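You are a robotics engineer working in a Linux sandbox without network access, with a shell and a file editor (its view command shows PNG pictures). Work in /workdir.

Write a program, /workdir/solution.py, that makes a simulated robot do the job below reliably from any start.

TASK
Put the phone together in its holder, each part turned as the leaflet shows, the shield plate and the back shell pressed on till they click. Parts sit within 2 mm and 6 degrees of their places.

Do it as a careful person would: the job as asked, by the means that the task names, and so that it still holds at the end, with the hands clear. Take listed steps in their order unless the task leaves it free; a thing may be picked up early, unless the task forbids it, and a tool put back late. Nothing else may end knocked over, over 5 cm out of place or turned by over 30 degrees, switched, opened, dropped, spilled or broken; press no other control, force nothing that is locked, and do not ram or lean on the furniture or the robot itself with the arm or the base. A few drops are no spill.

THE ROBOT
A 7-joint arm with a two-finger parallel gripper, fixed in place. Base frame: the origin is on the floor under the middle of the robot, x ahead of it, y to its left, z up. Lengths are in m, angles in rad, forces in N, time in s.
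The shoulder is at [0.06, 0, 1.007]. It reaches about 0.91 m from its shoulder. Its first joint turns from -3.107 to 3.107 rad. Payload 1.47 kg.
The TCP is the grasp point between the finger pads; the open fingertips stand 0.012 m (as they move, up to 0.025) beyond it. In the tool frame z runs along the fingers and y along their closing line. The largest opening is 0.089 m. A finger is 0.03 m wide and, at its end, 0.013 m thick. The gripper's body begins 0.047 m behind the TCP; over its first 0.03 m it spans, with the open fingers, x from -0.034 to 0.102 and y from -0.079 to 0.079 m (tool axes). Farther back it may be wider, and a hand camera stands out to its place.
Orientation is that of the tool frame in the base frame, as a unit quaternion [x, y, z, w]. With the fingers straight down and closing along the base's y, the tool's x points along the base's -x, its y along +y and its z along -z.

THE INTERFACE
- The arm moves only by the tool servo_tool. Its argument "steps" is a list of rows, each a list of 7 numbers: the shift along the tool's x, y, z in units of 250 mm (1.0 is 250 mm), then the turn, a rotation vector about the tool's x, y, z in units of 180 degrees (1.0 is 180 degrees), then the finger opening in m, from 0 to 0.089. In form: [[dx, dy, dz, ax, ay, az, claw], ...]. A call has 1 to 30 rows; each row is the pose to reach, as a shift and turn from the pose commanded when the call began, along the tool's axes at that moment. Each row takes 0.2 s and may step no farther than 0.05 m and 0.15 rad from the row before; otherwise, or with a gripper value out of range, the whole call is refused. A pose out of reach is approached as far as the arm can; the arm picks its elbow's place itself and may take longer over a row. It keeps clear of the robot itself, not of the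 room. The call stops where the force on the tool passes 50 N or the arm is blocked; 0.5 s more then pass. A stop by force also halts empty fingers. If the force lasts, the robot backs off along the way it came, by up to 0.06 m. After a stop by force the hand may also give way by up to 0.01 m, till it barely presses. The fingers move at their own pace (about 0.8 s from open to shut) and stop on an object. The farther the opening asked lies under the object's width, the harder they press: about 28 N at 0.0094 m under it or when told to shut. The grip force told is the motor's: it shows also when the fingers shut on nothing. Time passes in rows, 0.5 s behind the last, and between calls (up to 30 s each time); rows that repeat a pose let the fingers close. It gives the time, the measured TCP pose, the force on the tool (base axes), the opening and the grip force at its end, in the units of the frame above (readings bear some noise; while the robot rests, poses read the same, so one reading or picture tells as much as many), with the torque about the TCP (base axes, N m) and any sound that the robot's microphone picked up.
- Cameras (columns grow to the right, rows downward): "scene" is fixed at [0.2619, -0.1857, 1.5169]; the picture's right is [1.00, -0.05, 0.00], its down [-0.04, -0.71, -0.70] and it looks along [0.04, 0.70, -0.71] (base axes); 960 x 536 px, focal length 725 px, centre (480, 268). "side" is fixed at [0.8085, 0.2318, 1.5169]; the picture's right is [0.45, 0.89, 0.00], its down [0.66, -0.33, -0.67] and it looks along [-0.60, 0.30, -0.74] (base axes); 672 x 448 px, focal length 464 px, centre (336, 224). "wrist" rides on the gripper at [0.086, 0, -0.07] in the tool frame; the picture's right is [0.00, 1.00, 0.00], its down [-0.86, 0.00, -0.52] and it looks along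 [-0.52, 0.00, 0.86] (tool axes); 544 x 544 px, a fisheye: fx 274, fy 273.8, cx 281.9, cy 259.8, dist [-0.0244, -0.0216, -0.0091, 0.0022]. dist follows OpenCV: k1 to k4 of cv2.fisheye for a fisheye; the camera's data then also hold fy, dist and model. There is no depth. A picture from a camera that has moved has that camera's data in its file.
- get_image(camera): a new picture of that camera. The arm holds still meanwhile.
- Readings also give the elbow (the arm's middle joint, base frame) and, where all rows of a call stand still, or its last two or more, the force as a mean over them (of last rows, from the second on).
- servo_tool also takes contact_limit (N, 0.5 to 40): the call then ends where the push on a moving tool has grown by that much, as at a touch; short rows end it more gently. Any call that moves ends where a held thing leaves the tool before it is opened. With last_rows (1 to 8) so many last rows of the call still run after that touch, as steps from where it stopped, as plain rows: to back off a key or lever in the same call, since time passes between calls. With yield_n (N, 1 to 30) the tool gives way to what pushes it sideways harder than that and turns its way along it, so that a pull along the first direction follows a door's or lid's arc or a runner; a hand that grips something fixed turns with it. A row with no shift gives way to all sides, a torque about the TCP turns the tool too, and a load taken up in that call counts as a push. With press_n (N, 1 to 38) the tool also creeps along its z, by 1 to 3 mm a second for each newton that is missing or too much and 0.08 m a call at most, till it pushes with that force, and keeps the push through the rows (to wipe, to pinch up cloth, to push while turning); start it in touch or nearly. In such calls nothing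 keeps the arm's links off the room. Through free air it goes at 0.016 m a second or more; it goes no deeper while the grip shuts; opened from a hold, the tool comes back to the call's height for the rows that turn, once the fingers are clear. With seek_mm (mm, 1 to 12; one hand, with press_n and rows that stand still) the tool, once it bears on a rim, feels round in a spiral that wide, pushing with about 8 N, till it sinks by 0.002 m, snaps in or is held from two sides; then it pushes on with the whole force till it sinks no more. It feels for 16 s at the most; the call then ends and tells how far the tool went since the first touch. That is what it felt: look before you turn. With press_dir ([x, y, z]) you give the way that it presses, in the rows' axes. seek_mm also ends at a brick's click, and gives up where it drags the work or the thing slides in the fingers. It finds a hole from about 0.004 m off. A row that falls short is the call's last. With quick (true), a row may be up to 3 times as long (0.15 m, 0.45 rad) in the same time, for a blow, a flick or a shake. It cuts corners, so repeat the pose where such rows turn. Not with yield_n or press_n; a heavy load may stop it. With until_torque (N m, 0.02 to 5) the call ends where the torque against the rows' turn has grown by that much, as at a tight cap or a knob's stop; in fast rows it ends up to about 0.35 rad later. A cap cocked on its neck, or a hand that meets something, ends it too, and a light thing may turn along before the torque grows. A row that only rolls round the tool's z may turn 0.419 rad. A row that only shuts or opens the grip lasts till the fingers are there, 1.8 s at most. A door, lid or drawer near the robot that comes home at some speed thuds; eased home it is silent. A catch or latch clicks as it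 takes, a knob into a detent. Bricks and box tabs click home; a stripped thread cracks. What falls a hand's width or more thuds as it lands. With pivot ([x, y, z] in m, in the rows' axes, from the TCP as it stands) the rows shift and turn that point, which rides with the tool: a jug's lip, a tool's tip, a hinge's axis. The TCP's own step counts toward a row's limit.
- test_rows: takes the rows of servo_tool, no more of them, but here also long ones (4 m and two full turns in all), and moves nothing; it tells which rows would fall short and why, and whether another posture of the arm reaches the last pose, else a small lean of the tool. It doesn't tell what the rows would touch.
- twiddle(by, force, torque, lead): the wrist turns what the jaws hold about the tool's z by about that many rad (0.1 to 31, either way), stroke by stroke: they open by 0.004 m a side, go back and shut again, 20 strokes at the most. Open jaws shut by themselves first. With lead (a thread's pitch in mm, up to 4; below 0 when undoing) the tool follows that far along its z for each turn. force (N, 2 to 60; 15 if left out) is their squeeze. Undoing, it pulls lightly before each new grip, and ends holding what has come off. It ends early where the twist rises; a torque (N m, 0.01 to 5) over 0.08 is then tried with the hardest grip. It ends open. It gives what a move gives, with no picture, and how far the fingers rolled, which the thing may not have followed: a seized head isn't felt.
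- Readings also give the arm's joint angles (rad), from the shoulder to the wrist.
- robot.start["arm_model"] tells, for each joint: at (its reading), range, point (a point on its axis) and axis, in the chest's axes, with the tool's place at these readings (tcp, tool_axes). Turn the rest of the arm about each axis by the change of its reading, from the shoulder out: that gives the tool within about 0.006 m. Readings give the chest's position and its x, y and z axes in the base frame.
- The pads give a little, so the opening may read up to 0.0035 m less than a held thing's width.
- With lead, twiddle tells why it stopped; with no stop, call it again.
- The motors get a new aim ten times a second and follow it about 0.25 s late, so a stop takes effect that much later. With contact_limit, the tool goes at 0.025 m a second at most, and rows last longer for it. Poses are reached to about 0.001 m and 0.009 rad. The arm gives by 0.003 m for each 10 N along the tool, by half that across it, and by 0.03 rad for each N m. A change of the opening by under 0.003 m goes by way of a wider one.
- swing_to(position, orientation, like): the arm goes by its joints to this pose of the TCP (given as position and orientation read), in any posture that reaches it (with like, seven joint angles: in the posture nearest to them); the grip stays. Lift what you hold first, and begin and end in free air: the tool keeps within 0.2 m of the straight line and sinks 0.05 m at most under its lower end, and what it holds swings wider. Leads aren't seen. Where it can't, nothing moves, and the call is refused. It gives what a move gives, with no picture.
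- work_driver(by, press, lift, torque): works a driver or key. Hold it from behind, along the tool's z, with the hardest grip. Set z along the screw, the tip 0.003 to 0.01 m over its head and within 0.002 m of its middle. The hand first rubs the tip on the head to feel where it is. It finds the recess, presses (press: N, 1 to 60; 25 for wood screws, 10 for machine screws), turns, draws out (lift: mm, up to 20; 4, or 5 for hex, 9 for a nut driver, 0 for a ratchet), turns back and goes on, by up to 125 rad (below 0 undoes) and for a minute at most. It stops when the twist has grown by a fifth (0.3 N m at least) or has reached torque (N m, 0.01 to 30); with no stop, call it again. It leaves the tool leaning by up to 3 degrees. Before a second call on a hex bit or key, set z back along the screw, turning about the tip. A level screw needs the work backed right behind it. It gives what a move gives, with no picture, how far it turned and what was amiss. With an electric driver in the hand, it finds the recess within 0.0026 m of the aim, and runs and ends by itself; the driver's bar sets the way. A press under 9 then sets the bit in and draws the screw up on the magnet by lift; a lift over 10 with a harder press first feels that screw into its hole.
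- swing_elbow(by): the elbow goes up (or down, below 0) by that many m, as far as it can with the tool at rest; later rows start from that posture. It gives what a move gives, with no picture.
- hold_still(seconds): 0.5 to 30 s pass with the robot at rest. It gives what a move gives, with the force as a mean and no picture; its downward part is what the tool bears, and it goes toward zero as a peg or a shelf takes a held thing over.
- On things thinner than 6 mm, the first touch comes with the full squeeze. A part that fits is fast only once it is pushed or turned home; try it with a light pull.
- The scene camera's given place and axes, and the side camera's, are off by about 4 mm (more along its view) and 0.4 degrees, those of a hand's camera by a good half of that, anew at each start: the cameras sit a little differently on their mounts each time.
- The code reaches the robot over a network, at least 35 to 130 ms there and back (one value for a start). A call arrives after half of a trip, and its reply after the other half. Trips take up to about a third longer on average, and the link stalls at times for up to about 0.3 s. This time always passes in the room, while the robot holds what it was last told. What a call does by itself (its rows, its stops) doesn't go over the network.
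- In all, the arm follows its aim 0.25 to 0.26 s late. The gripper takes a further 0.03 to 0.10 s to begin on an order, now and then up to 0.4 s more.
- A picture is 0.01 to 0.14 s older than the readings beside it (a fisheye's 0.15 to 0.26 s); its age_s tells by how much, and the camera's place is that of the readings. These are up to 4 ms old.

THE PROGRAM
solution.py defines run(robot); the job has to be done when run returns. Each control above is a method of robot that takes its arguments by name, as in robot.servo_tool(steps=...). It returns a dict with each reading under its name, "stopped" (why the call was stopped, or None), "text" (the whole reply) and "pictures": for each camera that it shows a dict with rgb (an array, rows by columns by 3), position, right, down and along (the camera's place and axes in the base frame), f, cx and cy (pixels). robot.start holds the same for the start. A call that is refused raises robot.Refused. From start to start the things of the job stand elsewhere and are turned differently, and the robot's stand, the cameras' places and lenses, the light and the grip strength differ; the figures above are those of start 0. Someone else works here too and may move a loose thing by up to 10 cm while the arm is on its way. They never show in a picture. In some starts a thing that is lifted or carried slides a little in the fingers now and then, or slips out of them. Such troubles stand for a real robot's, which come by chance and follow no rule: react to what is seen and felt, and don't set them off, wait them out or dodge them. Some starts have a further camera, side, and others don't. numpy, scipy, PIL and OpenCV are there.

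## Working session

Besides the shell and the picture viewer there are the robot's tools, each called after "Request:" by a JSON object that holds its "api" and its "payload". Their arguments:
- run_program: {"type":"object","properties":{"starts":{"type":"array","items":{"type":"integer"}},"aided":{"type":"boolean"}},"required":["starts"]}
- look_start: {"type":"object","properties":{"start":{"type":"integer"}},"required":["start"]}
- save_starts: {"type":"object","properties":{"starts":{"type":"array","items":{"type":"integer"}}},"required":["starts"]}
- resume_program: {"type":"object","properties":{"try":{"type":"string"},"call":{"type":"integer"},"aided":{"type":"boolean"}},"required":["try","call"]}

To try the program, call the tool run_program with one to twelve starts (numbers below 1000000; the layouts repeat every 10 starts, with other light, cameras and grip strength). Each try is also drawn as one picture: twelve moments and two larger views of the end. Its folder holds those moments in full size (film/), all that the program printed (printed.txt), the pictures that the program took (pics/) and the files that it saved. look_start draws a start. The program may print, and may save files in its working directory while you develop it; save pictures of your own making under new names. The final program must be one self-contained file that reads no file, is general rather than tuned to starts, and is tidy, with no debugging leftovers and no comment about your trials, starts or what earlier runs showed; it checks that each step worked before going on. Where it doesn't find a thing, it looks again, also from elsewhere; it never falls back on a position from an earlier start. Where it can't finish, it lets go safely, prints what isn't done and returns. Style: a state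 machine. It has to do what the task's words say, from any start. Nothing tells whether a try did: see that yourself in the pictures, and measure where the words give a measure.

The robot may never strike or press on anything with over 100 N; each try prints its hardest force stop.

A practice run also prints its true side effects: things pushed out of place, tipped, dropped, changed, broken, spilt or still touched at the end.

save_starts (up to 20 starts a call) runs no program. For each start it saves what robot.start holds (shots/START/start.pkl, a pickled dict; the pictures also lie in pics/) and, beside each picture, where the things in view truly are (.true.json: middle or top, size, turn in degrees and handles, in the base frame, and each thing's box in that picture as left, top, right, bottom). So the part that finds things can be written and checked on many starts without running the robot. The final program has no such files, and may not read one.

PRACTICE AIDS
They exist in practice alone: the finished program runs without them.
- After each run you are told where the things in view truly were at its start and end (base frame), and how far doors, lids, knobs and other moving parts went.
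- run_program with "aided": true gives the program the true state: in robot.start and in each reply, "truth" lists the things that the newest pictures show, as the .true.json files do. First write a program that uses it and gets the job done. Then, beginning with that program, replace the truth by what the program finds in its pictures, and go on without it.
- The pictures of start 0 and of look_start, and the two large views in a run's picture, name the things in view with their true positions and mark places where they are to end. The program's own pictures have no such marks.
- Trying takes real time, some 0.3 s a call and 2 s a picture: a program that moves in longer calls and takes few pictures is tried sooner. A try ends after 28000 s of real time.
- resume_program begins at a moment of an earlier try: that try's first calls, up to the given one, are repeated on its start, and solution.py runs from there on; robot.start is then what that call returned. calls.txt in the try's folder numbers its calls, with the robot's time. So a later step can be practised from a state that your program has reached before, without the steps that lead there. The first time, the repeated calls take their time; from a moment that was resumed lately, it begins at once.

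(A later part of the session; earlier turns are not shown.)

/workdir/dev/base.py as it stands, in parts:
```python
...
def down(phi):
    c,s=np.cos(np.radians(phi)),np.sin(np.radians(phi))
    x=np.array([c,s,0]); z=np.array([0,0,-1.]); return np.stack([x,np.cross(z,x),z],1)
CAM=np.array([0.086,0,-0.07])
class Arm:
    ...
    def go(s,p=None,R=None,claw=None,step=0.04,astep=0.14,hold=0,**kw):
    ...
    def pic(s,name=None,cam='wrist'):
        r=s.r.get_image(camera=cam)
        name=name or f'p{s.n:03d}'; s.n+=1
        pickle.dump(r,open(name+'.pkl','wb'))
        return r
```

Request:
{"api": "run_program", "payload": {"starts": [1], "aided": true}}

```text
start 1: the program ran to its end; ended at 57 s after 50 calls; force stops 0; side effects: none; picture: runs/002_start1/film.png
truly, at the start (base frame, m): logic board middle [0.132, 0.666, 0.755], turned -43.0 degrees; camera block middle [0.123, 0.597, 0.748], turned -43.0 degrees; port board middle [0.082, 0.62, 0.755], turned -45.0 degrees; coin motor middle [0.083, 0.562, 0.747], turned -69.0 degrees; small loudspeaker middle [0.143, 0.56, 0.755], turned -45.0 degrees; pouch cell middle [0.337, 0.235, 0.756], turned -44.0 degrees; sim carrier middle [0.106, 0.509, 0.751], turned -37.0 degrees; shield plate middle [0.411, 0.298, 0.755], turned -56.0 degrees; back shell middle [0.471, 0.366, 0.756], turned -45.0 degrees; empty phone frame middle [0.283, 0.467, 0.772], turned -45.0 degrees; leaflet middle [0.457, 0.656, 0.873], turned -47.0 degrees
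truly, at the end (base frame, m): logic board middle [0.132, 0.666, 0.755], turned -43.0 degrees; camera block middle [0.123, 0.597, 0.748], turned -43.0 degrees; port board middle [0.082, 0.62, 0.755], turned -45.0 degrees; coin motor middle [0.083, 0.562, 0.747], turned -69.0 degrees; small loudspeaker middle [0.143, 0.56, 0.755], turned -45.0 degrees; pouch cell middle [0.337, 0.235, 0.756], turned -44.0 degrees; sim carrier middle [0.106, 0.509, 0.751], turned -37.0 degrees; shield plate middle [0.411, 0.298, 0.755], turned -56.0 degrees; back shell middle [0.471, 0.366, 0.756], turned -45.0 degrees; empty phone frame middle [0.283, 0.467, 0.772], turned -45.0 degrees; leaflet middle [0.457, 0.656, 0.873], turned -47.0 degrees
67 0.82 ] [0.001, 1.0, 0.002, 0.002] [0.81, 0.372, 0.333, 2.037, -0.176, 0.756, -1.89] 11.2
5 [0.3443, 0.5268, 0.82] [0.3438 0.5278 0.82  ] [-0.379, 0.925, 0.0, -0.001] [0.744, 0.634, 0.405, 1.648, -0.295, 0.923, -2.662] 13.3
6 [0.2979, 0.4808, 0.8105] [0.2971 0.4811 0.81  ] [-0.383, 0.924, 0.0, 0.0] [0.698, 0.466, 0.447, 1.951, -0.278, 0.784, -2.627] 14.7
7 [0.2689, 0.4523, 0.8096] [0.2689 0.4529 0.81  ] [0.383, 0.924, -0.001, 0.0] [0.948, 0.328, 0.195, 2.117, -0.094, 0.705, -1.152] 18.1
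8 [0.2226, 0.4061, 0.8201] [0.2222 0.4062 0.82  ] [0.924, 0.383, 0.0, -0.002] [1.124, 0.131, 0.066, 2.354, -0.01, 0.654, 0.412] 21.4
9 [0.2697, 0.4526, 0.8099] [0.2689 0.4529 0.81  ] [0.924, 0.383, 0.0, -0.001] [1.138, 0.321, 0.0, 2.119, 0.003, 0.7, 0.347] 22.8
10 [0.2551, 0.4954, 0.8101] [0.2547 0.4953 0.81  ] [0.924, -0.383, 0.001, 0.0] [1.393, 0.422, -0.209, 1.974, 0.124, 0.757, 1.899] 26.1
11 [0.2834, 0.4667, 0.8593] [0.283 0.467 0.86 ] [0.923, 0.384, 0.0, 0.0] [1.1, 0.284, 0.026, 2.005, -0.01, 0.85, 0.344] 29.5
12 [0.0698, 0.5379, 0.859] [0.0709 0.5377 0.86  ] [0.923, 0.384, 0.001, 0.0] [1.436, 0.349, 0.127, 1.918, -0.058, 0.878, 0.805] 31.6
13 [0.1071, 0.573, 0.7985] [0.1062 0.5731 0.8   ] [0.923, 0.384, 0.0, 0.0] [1.396, 0.56, 0.105, 1.782, -0.079, 0.805, 0.754] 33.0
14 [0.0351, 0.5016, 0.799] [0.0355 0.5024 0.8   ] [0.923, 0.384, 0.001, 0.0] [1.477, 0.358, 0.148, 2.108, -0.084, 0.679, 0.894] 34.5
15 [0.121, 0.5872, 0.8206] [0.1204 0.5872 0.82  ] [0.384, 0.924, 0.0, -0.001] [1.161, 0.597, 0.365, 1.693, -0.257, 0.899, -0.726] 37.9
16 [0.1632, 0.5445, 0.8006] [0.1628 0.5448 0.8   ] [0.384, 0.924, 0.001, -0.001] [1.056, 0.522, 0.36, 1.878, -0.25, 0.785, -0.805] 39.2
17 [0.2843, 0.4665, 0.8997] [0.283 0.467 0.9  ] [0.384, 0.924, 0.001, -0.001] [0.778, 0.243, 0.367, 1.958, -0.103, 0.96, -1.157] 41.1
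18 [0.4668, 0.2401, 0.8598] [0.4668 0.2407 0.86  ] [0.384, 0.924, 0.0, -0.001] [0.389, 0.154, 0.147, 2.185, -0.03, 0.806, -1.799] 43.9
19 [0.5157, 0.318, 0.7996] [0.5163 0.3185 0.8   ] [0.384, 0.924, -0.001, -0.002] [0.524, 0.503, 0.094, 1.871, -0.065, 0.773, -1.703] 45.4
20 [0.4513, 0.2545, 0.8004] [0.4527 0.2549 0.8   ] [0.384, 0.924, 0.001, -0.001] [0.469, 0.258, 0.108, 2.25, -0.044, 0.635, -1.745] 47.0
21 [0.3888, 0.1903, 0.7999] [0.3891 0.1912 0.8   ] [0.384, 0.924, 0.001, -0.001] [0.421, 0.023, 0.103, 2.571, -0.003, 0.548, -1.827] 48.5
0 [0.2972, 0.4806, 0.9203] [0.2971 0.4811 0.92  ] [0.733, 0.304, 0.563, -0.233] [0.616, 0.07, 0.639, 2.506, -2.494, 0.831, 2.756] 57.0
```

```bash
cd /workdir; ls runs/002_start1 runs/002_start1/*/ | head -120; head -c 5000 runs/002_start1/printed.txt; head -5 runs/002_start1/calls.txt; ls
```

```text
runs/002_start1:
calls.txt
film
film.png
h00.pkl
h01.pkl
h02.pkl
h03.pkl
h04.pkl
h05.pkl
h06.pkl
h07.pkl
h08.pkl
h09.pkl
h10.pkl
h11.pkl
h12.pkl
h13.pkl
h14.pkl
h15.pkl
h16.pkl
h17.pkl
h18.pkl
h19.pkl
h20.pkl
h21.pkl
l00.pkl
pics
printed.txt
solution.py
top0.pkl

runs/002_start1/film/:
00_0s.png
01_6s.png
02_11s.png
03_18s.png
04_26s.png
05_32s.png
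06_32s.png
07_38s.png
08_44s.png
09_51s.png
10_57s.png
11_57s.png

runs/002_start1/pics/:
000_scene.json
000_scene.png
000_side.json
000_side.png
000_wrist.json
000_wrist.png
002_wrist.json
002_wrist.png
004_wrist.json
004_wrist.png
007_wrist.json
007_wrist.png
009_wrist.json
009_wrist.png
011_wrist.json
011_wrist.png
014_wrist.json
014_wrist.png
016_wrist.json
016_wrist.png
018_wrist.json
018_wrist.png
021_wrist.json
021_wrist.png
023_wrist.json
023_wrist.png
025_wrist.json
025_wrist.png
028_wrist.json
028_wrist.png
030_wrist.json
030_wrist.png
033_wrist.json
033_wrist.png
035_wrist.json
035_wrist.png
037_wrist.json
037_wrist.png
040_wrist.json
040_wrist.png
042_wrist.json
042_wrist.png
044_wrist.json
044_wrist.png
047_wrist.json
047_wrist.png
049_wrist.json
049_wrist.png
051_wrist.json
051_wrist.png
053_wrist.json
053_wrist.png
059_wrist.json
059_wrist.png
/workdir/runs/002_start1 ['.link', 'solution.py', 'printed.txt', 'pics']
[{'name': 'logic board', 'centre': [0.132, 0.666, 0.755], 'size': [0.034, 0.038, 0.003], 'yaw': -43.0, 'tilt': 0, 'foot_top_z': [0.754, 0.757]}, {'name': 'camera block', 'centre': [0.123, 0.597, 0.748], 'size': [0.026, 0.012, 0.006], 'yaw': -43.0, 'tilt': 0, 'foot_top_z': [0.745, 0.751]}, {'name': 'port board', 'centre': [0.082, 0.62, 0.755], 'size': [0.02, 0.038, 0.002], 'yaw': -45.0, 'tilt': 0, 'foot_top_z': [0.754, 0.756]}, {'name': 'coin motor', 'centre': [0.083, 0.562, 0.747], 'size': [0.01, 0.01, 0.004], 'yaw': -69.0, 'tilt': 0, 'foot_top_z': [0.745, 0.749]}, {'name': 'small loudspeaker', 'centre': [0.143, 0.56, 0.755], 'size': [0.02, 0.038, 0.003], 'yaw': -45.0, 'tilt': 0, 'foot_top_z': [0.754, 0.757]}, {'name': 'pouch cell', 'centre': [0.337, 0.235, 0.756], 'size': [0.065, 0.052, 0.004], 'yaw': -44.0, 'tilt': 0, 'foot_top_z': [0.754, 0.758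]}, {'name': 'sim carrier', 'centre': [0.106, 0.509, 0.751], 'size': [0.017, 0.027, 0.003], 'yaw': -37.0, 'tilt': 39, 'foot_top_z': [0.744, 0.758]}, {'name': 'shield plate', 'centre': [0.411, 0.298, 0.755], 'size': [0.124, 0.052, 0.001], 'yaw': -56.0, 'tilt': 0, 'foot_top_z': [0.754, 0.755]}, {'name': 'back shell', 'centre': [0.471, 0.366, 0.756], 'size': [0.132, 0.06, 0.004], 'yaw': -45.0, 'tilt': 0, 'foot_top_z': [0.754, 0.758]}, {'name': 'empty phone frame', 'centre': [0.283, 0.467, 0.772], 'size': [0.132, 0.06, 0.009], 'yaw': -45.0, 'tilt': 0, 'foot_top_z': [0.768, 0.777]}, {'name': 'leaflet', 'centre': [0.457, 0.656, 0.873], 'size': [0.42, 0.193, 0.265], 'yaw': -47.0, 'tilt': 0, 'foot_top_z': [0.74, 1.005]}]
clock: 2.1
position: [0.2614, 0.4458, 1.0006]
orientation: [0.385, 0.923, 0.001, 0.0]
contact_force: [-0.3, -0.5, 0.4]
ft_torque: [0.01, 0.0, 0.0]
grip_width: 0.0889
grasp_force: 0.1
joint angles: [0.918, 0.045, 0.234, 1.892, -0.01, 1.204, -1.197]
elbow: [0.0888, 0.0582, 1.297]
joints allow a turn about the tool's z of: [4.189, -1.745]
chest position: [-0.0, 0.0001, 1.0069]
chest axes: [[1.0, 0.0, 0.0], [0.0, 1.0, 0.0], [0.0, 0.0, 1.0]]
dict_keys(['stopped', 'text', 'clock', 'position', 'orientation', 'contact_force', 'ft_torque', 'grip_width', 'grasp_force', 'joint angles', 'elbow', "joints allow a turn about the tool's z of", 'chest position', 'chest axes', 'truth', 'pictures']) []
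taken dict_keys(['stopped', 'text', 'taken', 'truth', 'pictures'])
0 [0.344, 0.4064, 0.8198] [0.3438 0.4062 0.82  ] [0.384, 0.923, 0.0, -0.001] [0.801, 0.297, 0.164, 2.126, -0.072, 0.723, -1.342] 4.2
1 [0.3115, 0.4388, 0.8101] [0.3113 0.4387 0.81  ] [0.383, 0.924, 0.0, 0.0] [0.869, 0.346, 0.188, 2.089, -0.096, 0.714, -1.236] 5.6
2 [0.375, 0.374, 0.8098] [0.3749 0.3751 0.81  ] [0.384, 0.923, 0.0, -0.001] [0.721, 0.298, 0.152, 2.157, -0.068, 0.688, -1.435] 7.2
3 [0.2829, 0.4665, 0.809] [0.283 0.467 0.81 ] [0.383, 0.924, 0.001, 0.0] [0.949, 0.379, 0.183, 2.044, -0.101, 0.726, -1.157] 9.1
4 [0.2828, 0.4671, 0.8196] [0.283 0.467 0.82 ] [0.001, 1.0, 0.002, 0.002] [0.81, 0.372, 0.333, 2.037, -0.176, 0.756, -1.89] 11.2
5 [0.3443, 0.5268, 0.82] [0.3438 0.5278 0.82  ] [-0.379, 0.925, 0.0, -0.001] [0.744, 0.634, 0.405, 1.648, -0.295, 0.923, -2.662] 13.3
6 [0.2979, 0.4808, 0.8105] [0.2971 0.4811 0.81  ] [-0.383, 0.924, 0.0, 0.0] [0.698, 0.466, 0.447, 1.951, -0.278, 0.784, -2.627] 14.7
7 [0.2689, 0.4523, 0.8096] [0.2689 0.4529 0.81  ] [0.383, 0.924, -0.001, 0.0] [0.948, 0.328, 0.195, 2.117, -0.094, 0.705, -1.152] 18.1
8 [0.2226, 0.4061, 0.8201] [0.2222 0.4062 0.82  ] [0.924, 0.383, 0.0, -0.002] [1.124, 0.131, 0.066, 2.354, -0.01, 0.654, 0.412] 21.4
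9 [0.2697, 0.4526, 0.8099] [0.2689 0.4529 0.81  ] [0.924, 0.383, 0.0, -0.001] [1.138, 0.321, 0.0, 2.119, 0.003, 0.7, 0.347] 22.8
10 [0.2551, 0.4954, 0.8101] [0.2547 0.4953 0.81  ] [0.924, -0.383, 0.001, 0.0] [1.393, 0.422, -0.209, 1.974, 0.124, 0.757, 1.899] 26.1
11 [0.2834, 0.4667, 0.8593] [0.283 0.467 0.86 ] [0.923, 0.384, 0.0, 0.0] [1.1, 0.284, 0.026, 2.005, -0.01, 0.85, 0.344] 29.5
12 [0.0698, 0.5379, 0.859] [0.0709 0.5377 0.86  ] [0.923, 0.384, 0.001, 0.0] [1.436, 0.349, 0.127, 1.918, -0.058, 0.878, 0.805] 31.6
13 [0.1071, 0.573, 0.7985] [0.1062 0.5731 0.8   ] [0.923, 0.384, 0.0, 0.0] [1.396, 0.56, 0.105, 1.782, -0.079, 0.805, 0.754] 33.0
14 [0.0351, 0.5016, 0.799] [0.0355 0.5024 0.8   ] [0.923, 0.384, 0.001, 0.0] [1.477, 0.358, 0.148, 2.108, -0.084, 0.679, 0.894] 34.5
15 [0.121, 0.5872, 0.8206] [0.1204 0.5872 0.82  ] [0.384, 0.924, 0.0, -0.001] [1.161, 0.597, 0.365, 1.693, -0.257, 0.899, -0.726] 37.9
16 [0.1632, 0.5445, 0.8006] [0.1628 0.5448 0.8   ] [0.384, 0.924, 0.001, -0.001] [1.056, 0.522, 0.36, 1.878, -0.25, 0.785, -0.805] 39.2
17 [0.2843, 0.4665, 0.8997] [0.283 0.467 0.9  ] [0.384, 0.924, 0.001, -0.001] [0.778, 0.243, 0.367, 1.958, -0.103, 0.96, -1.157] 41.1
18 [0.4668, 0.2401, 0.8598] [0.4668 0.2407 0.86  ] [0.384, 0.924, 0.0, -0.001] [0.389, 0.154, 0.147, 2.185, -0.03, 0.806, -1.799] 43.9
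19 [0.5157, 0.318, 0.7996] [0.5163 0.3185 0.8   ] [0.384, 0.924, -0.0011 2.1 s servo_tool
2 2.1 s get_image
3 4.2 s servo_tool
4 4.3 s get_image
5 5.6 s servo_tool
dev
pics
runs
shots
solution.py
start0
v
```

```bash
cd /workdir; cat > dev/viz.py <<'EOF'
import numpy as np, cv2, pickle, json
from PIL import Image
O=np.array([0.283,0.467,0.0]); U=np.array([1,-1,0])/2**.5; V=np.array([1,1,0])/2**.5; Z=np.array([0,0,1.])
def W(u,v,z): return O+u*U+v*V+z*Z
def load(f,cam='wrist'):
    if f.endswith('.pkl'):
        d=pickle.load(open(f,'rb')); p=d['pictures']; return p[cam] if cam in p else list(p.values())[0]
    d=json.load(open(f[:-4]+'.json')); d={k:(np.array(v) if isinstance(v,list) else v) for k,v in d.items()}
    d['rgb']=np.array(Image.open(f).convert('RGB')); return d
def project(c,P):
    d=P-c['position']; x=d@c['right']; y=d@c['down']; z=d@c['along']
    if c.get('model')=='fisheye':
        r=np.hypot(x,y)+1e-12; t=np.arctan2(r,z); k=c['dist']; t2=t*t
        td=t*(1+t2*(k[0]+t2*(k[1]+t2*(k[2]+t2*k[3]))))
        return np.stack([c['cx']+c['f']*td*x/r, c['cy']+c['fy']*td*y/r],-1)
    return np.stack([c['cx']+c['f']*x/z,c['cy']+c['f']*y/z],-1)
def ortho(c,o,ex,ey,x0,x1,y0,y1,res,interp=cv2.INTER_CUBIC):
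    xs=np.arange(x0,x1,res)+res/2; ys=np.arange(y1,y0,-res)-res/2
    P=o+xs[None,:,None]*ex+ys[:,None,None]*ey
    m=project(c,P).astype(np.float32)
    return cv2.remap(c['rgb'],m[...,0]-0.5,m[...,1]-0.5,interp)
def grid(im,x0,x1,y0,y1,res,step=0.01):
    im=im.copy()
    for x in np.arange(np.ceil(x0/step)*step,x1,step):
        px=int(round((x-x0)/res)); cv2.line(im,(px,0),(px,8),(255,255,0),1); cv2.line(im,(px,im.shape[0]-8),(px,im.shape[0]),(255,255,0),1); cv2.putText(im,f'{x*1000:.0f}',(px-10,22),0,0.4,(255,255,0),1)
    for y in np.arange(np.ceil(y0/step)*step,y1,step):
        py=int(round((y1-y)/res)); cv2.line(im,(0,py),(8,py),(255,255,0),1); cv2.line(im,(im.shape[1]-8,py),(im.shape[1],py),(255,255,0),1); cv2.putText(im,f'{y*1000:.0f}',(10,py+4),0,0.4,(255,255,0),1)
    return im
def mont(ims,n):
    h=max(i.shape[0] for i in ims); w=max(i.shape[1] for i in ims)
    M=np.zeros((h*((len(ims)+n-1)//n),w*n,3),np.uint8)
    for k,i in enumerate(ims): M[k//n*h:k//n*h+i.shape[0],k%n*w:k%n*w+i.shape[1]]=i
    return M
def save(im,f): Image.fromarray(im).save('/workdir/v/'+f+'.png')
def gam(im,g=0.6): return (255*(im/255.)**g).astype(np.uint8)
EOF
cd dev; python3 -c "
from viz import *
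R='../runs/002_start1/'
save(mont([load(R+f+'.pkl')['rgb'] for f in ['h00','h03','h07','h12','h14','l00']],3),'a')
"
```

```text
(no output)
```

View /workdir/v/a.png

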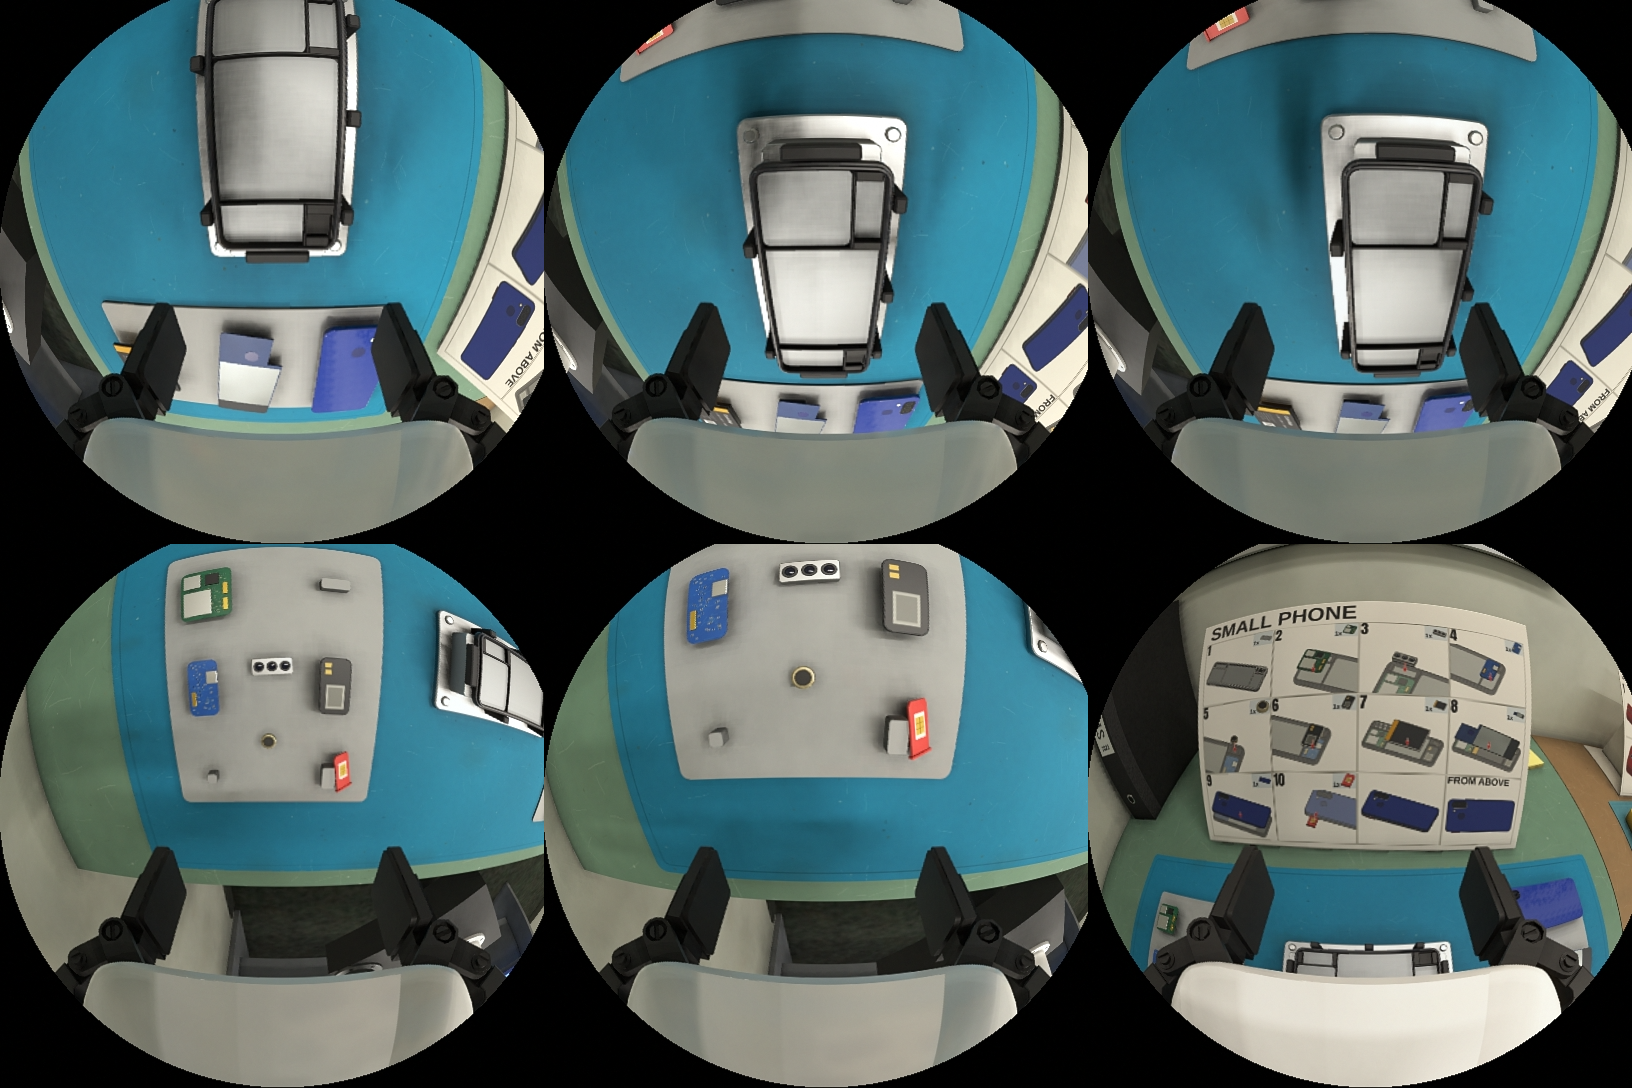

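```bash
cd /workdir/dev; python3 -c "
from viz import *
R='../runs/002_start1/'
b=(-0.09,0.09,-0.05,0.05,0.0002)
save(mont([grid(gam(ortho(load(R+f+'.pkl'),W(0,0,0.776),U,V,*b)),*b) for f in ['h01','h02','h05','h06','h08','h09']],2),'a')
"
cat > ex2.py <<'EOF'
def run(robot):
    a=Arm(robot)
    a.go(W(0,-0.03,1.0),down(135)); a.go(W(0,-0.03,0.97),down(45))
    # leaflet plane guess
    R=down(45)@Rot.from_rotvec([0,np.radians(80),0]).as_matrix()
    ang=np.radians(-2); Ul=U*np.cos(ang)+V*np.sin(ang); Vl=np.cross(Z,Ul)
    up=Z*np.cos(np.radians(25))+Vl*np.sin(np.radians(25)); n=np.cross(Ul,up)
    foot=np.array([0.457,0.656,0.74])-Vl*0.0965
    a.go(W(0,0.02,0.92),R,claw=0.089)
    for j,h in enumerate([0.20,0.12,0.05]):
        for i,u in enumerate([-0.15,-0.05,0.05,0.15][::(1 if j%2==0 else -1)]):
            t=[75,65,45][j]
            R=down(43)@Rot.from_rotvec([0,np.radians(t),0]).as_matrix()
            tgt=foot+up*h+Ul*u
            cam=tgt+n*0.125
            p=cam-R@CAM
            tip=p+R[:,2]*0.025
            d=(tip-foot)@n
            if d<0.025: p=p+n*(0.025-d)
            p[2]=max(p[2],0.79)
            r=a.go(p,R,hold=1); print(j,i,d,r['position'],a.p.round(4),r['joint angles'],r['clock'])
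            a.pic(f'l{j}{i}')
EOF
cd ..; cat dev/base.py dev/ex2.py > solution.py
```

```text
(no output)
```

View /workdir/v/a.png

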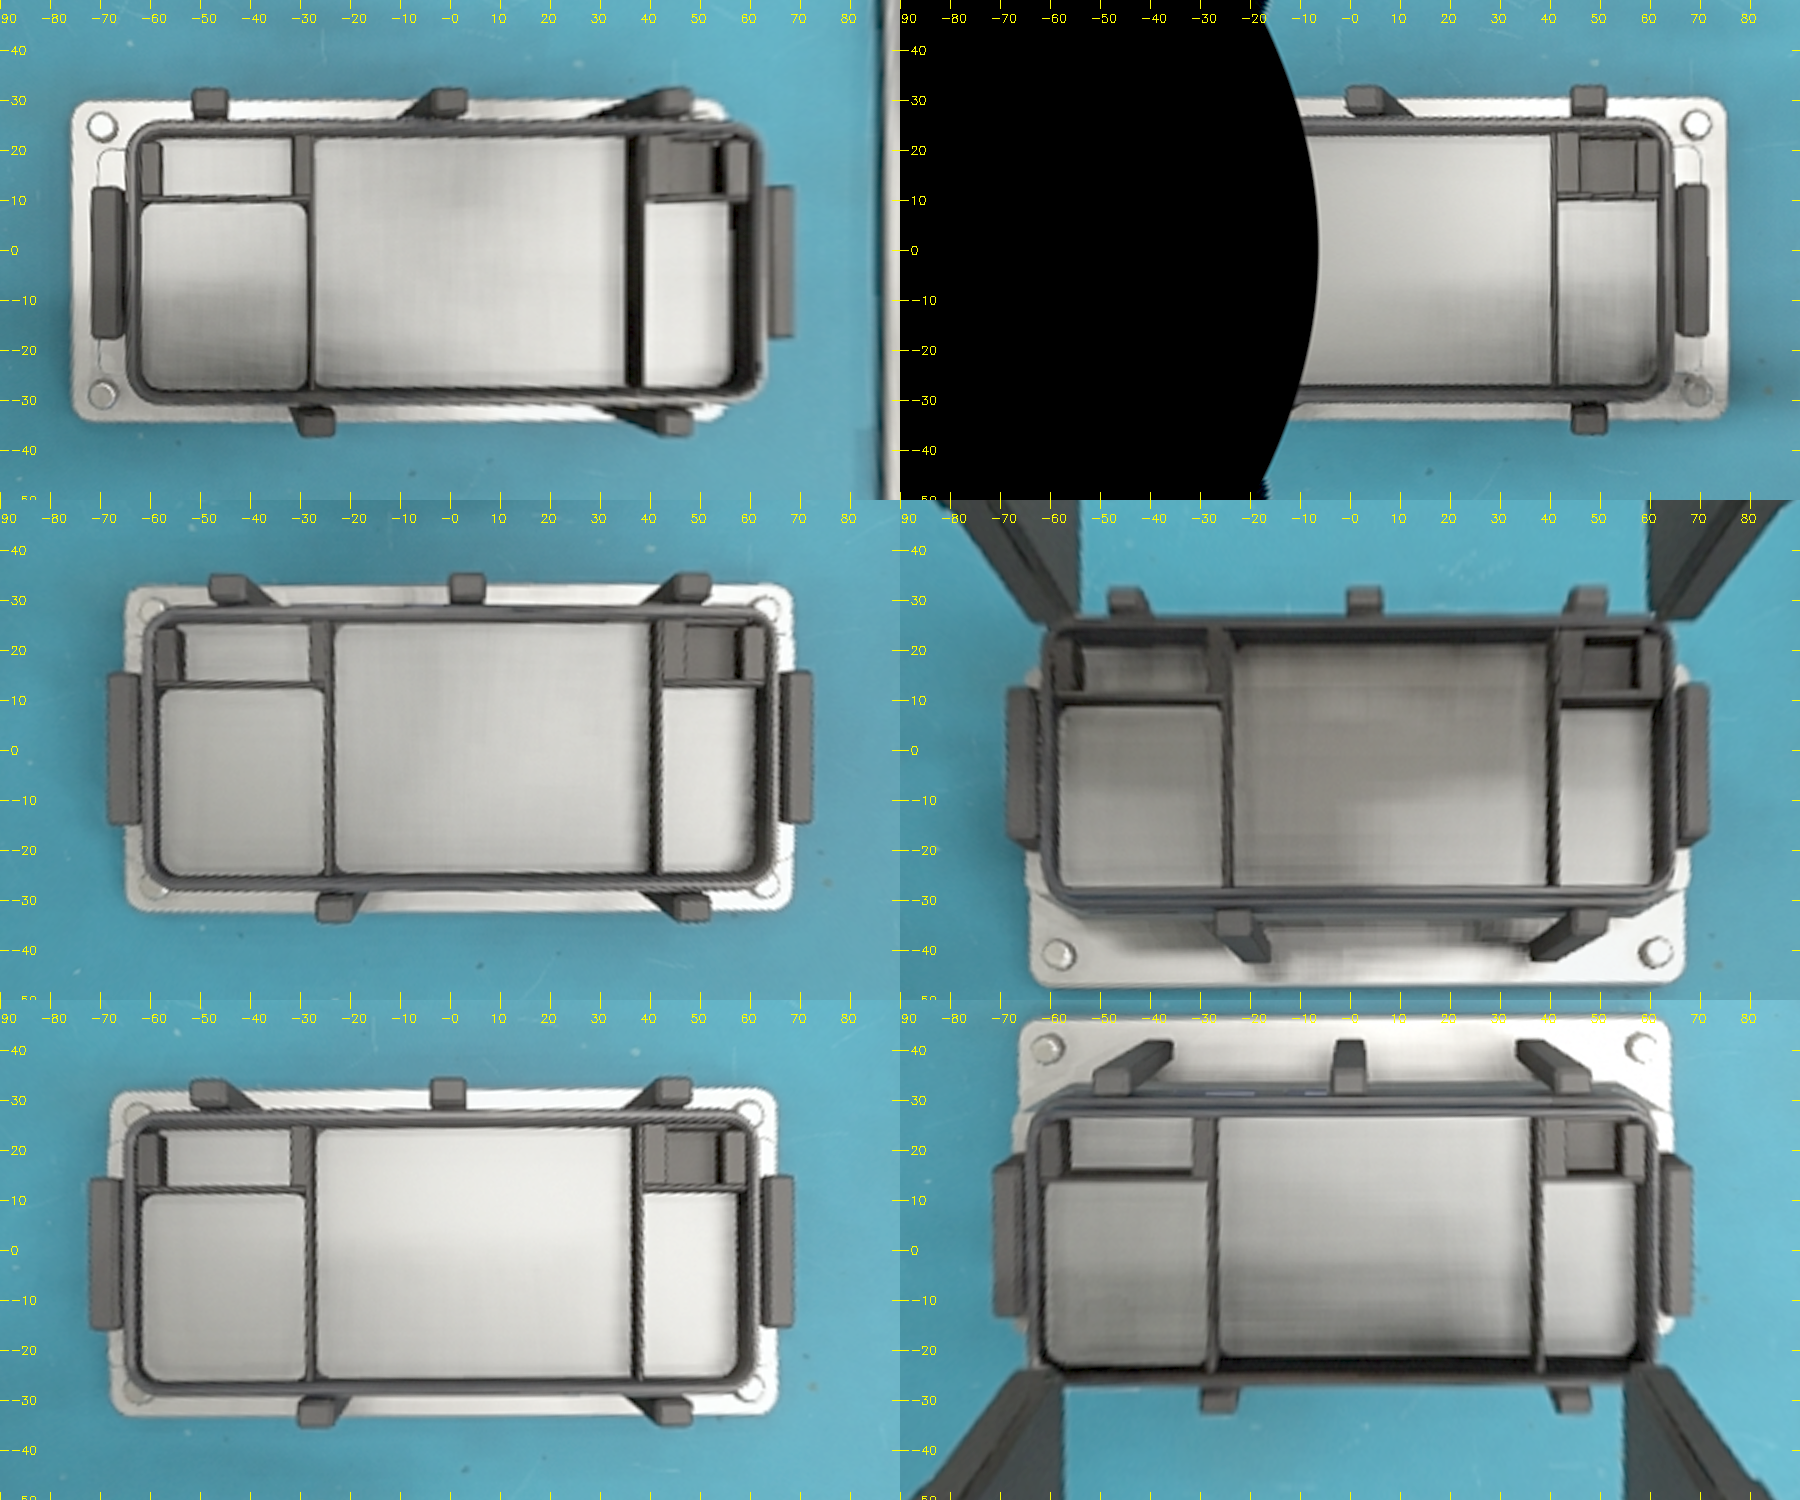

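Request:
{"api": "run_program", "payload": {"starts": [1], "aided": true}}

```text
start 1: the program ran to its end; ended at 30 s after 27 calls; force stops 0; side effects: none; picture: runs/003_start1/film.png
truly, at the start (base frame, m): logic board middle [0.132, 0.666, 0.755], turned -43.0 degrees; camera block middle [0.123, 0.597, 0.748], turned -43.0 degrees; port board middle [0.082, 0.62, 0.755], turned -45.0 degrees; coin motor middle [0.083, 0.562, 0.747], turned -69.0 degrees; small loudspeaker middle [0.143, 0.56, 0.755], turned -45.0 degrees; pouch cell middle [0.337, 0.235, 0.756], turned -44.0 degrees; sim carrier middle [0.106, 0.509, 0.751], turned -37.0 degrees; shield plate middle [0.411, 0.298, 0.755], turned -56.0 degrees; back shell middle [0.471, 0.366, 0.756], turned -45.0 degrees; empty phone frame middle [0.283, 0.467, 0.772], turned -45.0 degrees; leaflet middle [0.457, 0.656, 0.873], turned -47.0 degrees
truly, at the end (base frame, m): logic board middle [0.132, 0.666, 0.755], turned -43.0 degrees; camera block middle [0.123, 0.597, 0.748], turned -43.0 degrees; port board middle [0.082, 0.62, 0.755], turned -45.0 degrees; coin motor middle [0.083, 0.562, 0.747], turned -69.0 degrees; small loudspeaker middle [0.143, 0.56, 0.755], turned -45.0 degrees; pouch cell middle [0.337, 0.235, 0.756], turned -44.0 degrees; sim carrier middle [0.106, 0.509, 0.751], turned -37.0 degrees; shield plate middle [0.411, 0.298, 0.755], turned -56.0 degrees; back shell middle [0.471, 0.366, 0.756], turned -45.0 degrees; empty phone frame middle [0.283, 0.467, 0.772], turned -45.0 degrees; leaflet middle [0.457, 0.656, 0.873], turned -47.0 degrees; sticky notes middle [0.756, 0.516, 0.745], turned -28.0 degrees
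0 0 0.016509520184484226 [0.2926, 0.7041, 0.8769] [0.2906 0.706  0.8765] [0.953, 0.806, 0.552, 1.681, -2.32, 0.984, 2.309] 10.4
0 1 0.016509520184484136 [0.3587, 0.6321, 0.8761] [0.3588 0.6328 0.8765] [0.785, 0.654, 0.513, 1.897, -2.47, 0.901, 2.473] 12.7
0 2 0.01650952018448419 [0.4261, 0.5594, 0.8764] [0.427  0.5597 0.8765] [0.614, 0.545, 0.476, 2.035, -2.677, 0.815, 2.639] 14.3
0 3 0.01650952018448413 [0.4956, 0.4858, 0.8762] [0.4952 0.4866 0.8765] [0.435, 0.489, 0.445, 2.094, -2.939, 0.74, 2.813] 15.8
1 0 0.03 [0.4627, 0.4562, 0.795] [0.4628 0.4563 0.7941] [0.457, 0.559, 0.41, 2.159, -2.915, 0.705, 2.801] 17.3
1 1 0.030000000000000023 [0.3943, 0.5289, 0.795] [0.3946 0.5294 0.7941] [0.616, 0.618, 0.471, 2.1, -2.642, 0.784, 2.634] 19.0
1 2 0.02999999999999997 [0.327, 0.6029, 0.794] [0.3264 0.6026 0.7941] [0.798, 0.724, 0.506, 1.957, -2.417, 0.866, 2.484] 20.5
1 3 0.029999999999999995 [0.2595, 0.6748, 0.7936] [0.2582 0.6757 0.7941] [0.958, 0.871, 0.557, 1.745, -2.253, 0.953, 2.328] 22.8
2 0 0.06514293335134629 [0.2104, 0.6284, 0.7904] [0.2085 0.6293 0.79  ] [0.848, 0.747, 0.668, 1.864, -1.824, 0.77, 2.019] 24.5
2 1 0.06514293335134616 [0.2756, 0.5562, 0.7903] [0.2767 0.5562 0.79  ] [0.661, 0.595, 0.628, 2.07, -1.977, 0.613, 2.122] 26.8
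2 2 0.06514293335134617 [0.3437, 0.4821, 0.7897] [0.3449 0.4831 0.79  ] [0.461, 0.492, 0.588, 2.189, -2.218, 0.457, 2.246] 28.4
2 3 0.06514293335134612 [0.4126, 0.4104, 0.7893] [0.4131 0.4099 0.79  ] [0.258, 0.454, 0.559, 2.21, -2.525, 0.316, 2.393] 29.9
```

```bash
cd /workdir/dev; python3 -c "
from viz import *
R='../runs/003_start1/'
ang=np.radians(-2); Ul=U*np.cos(ang)+V*np.sin(ang); Vl=np.cross(Z,Ul)
up=Z*np.cos(np.radians(25))+Vl*np.sin(np.radians(25)); n=np.cross(Ul,up)
foot=np.array([0.457,0.656,0.74])-Vl*0.0965
ims=[]
for j,h in enumerate([0.21,0.125,0.04]):
    row=[]
    for i,u in enumerate([-0.15,-0.05,0.05,0.15]):
        k=i if j%2==0 else 3-i
        row.append(gam(ortho(load(R+f'l{j}{k}.pkl'),foot+up*h+Ul*u,Ul,up,-0.065,0.065,-0.06,0.06,0.00016),0.8))
    save(mont(row,2),f'l{j}')
"
```

```text
(no output)
```

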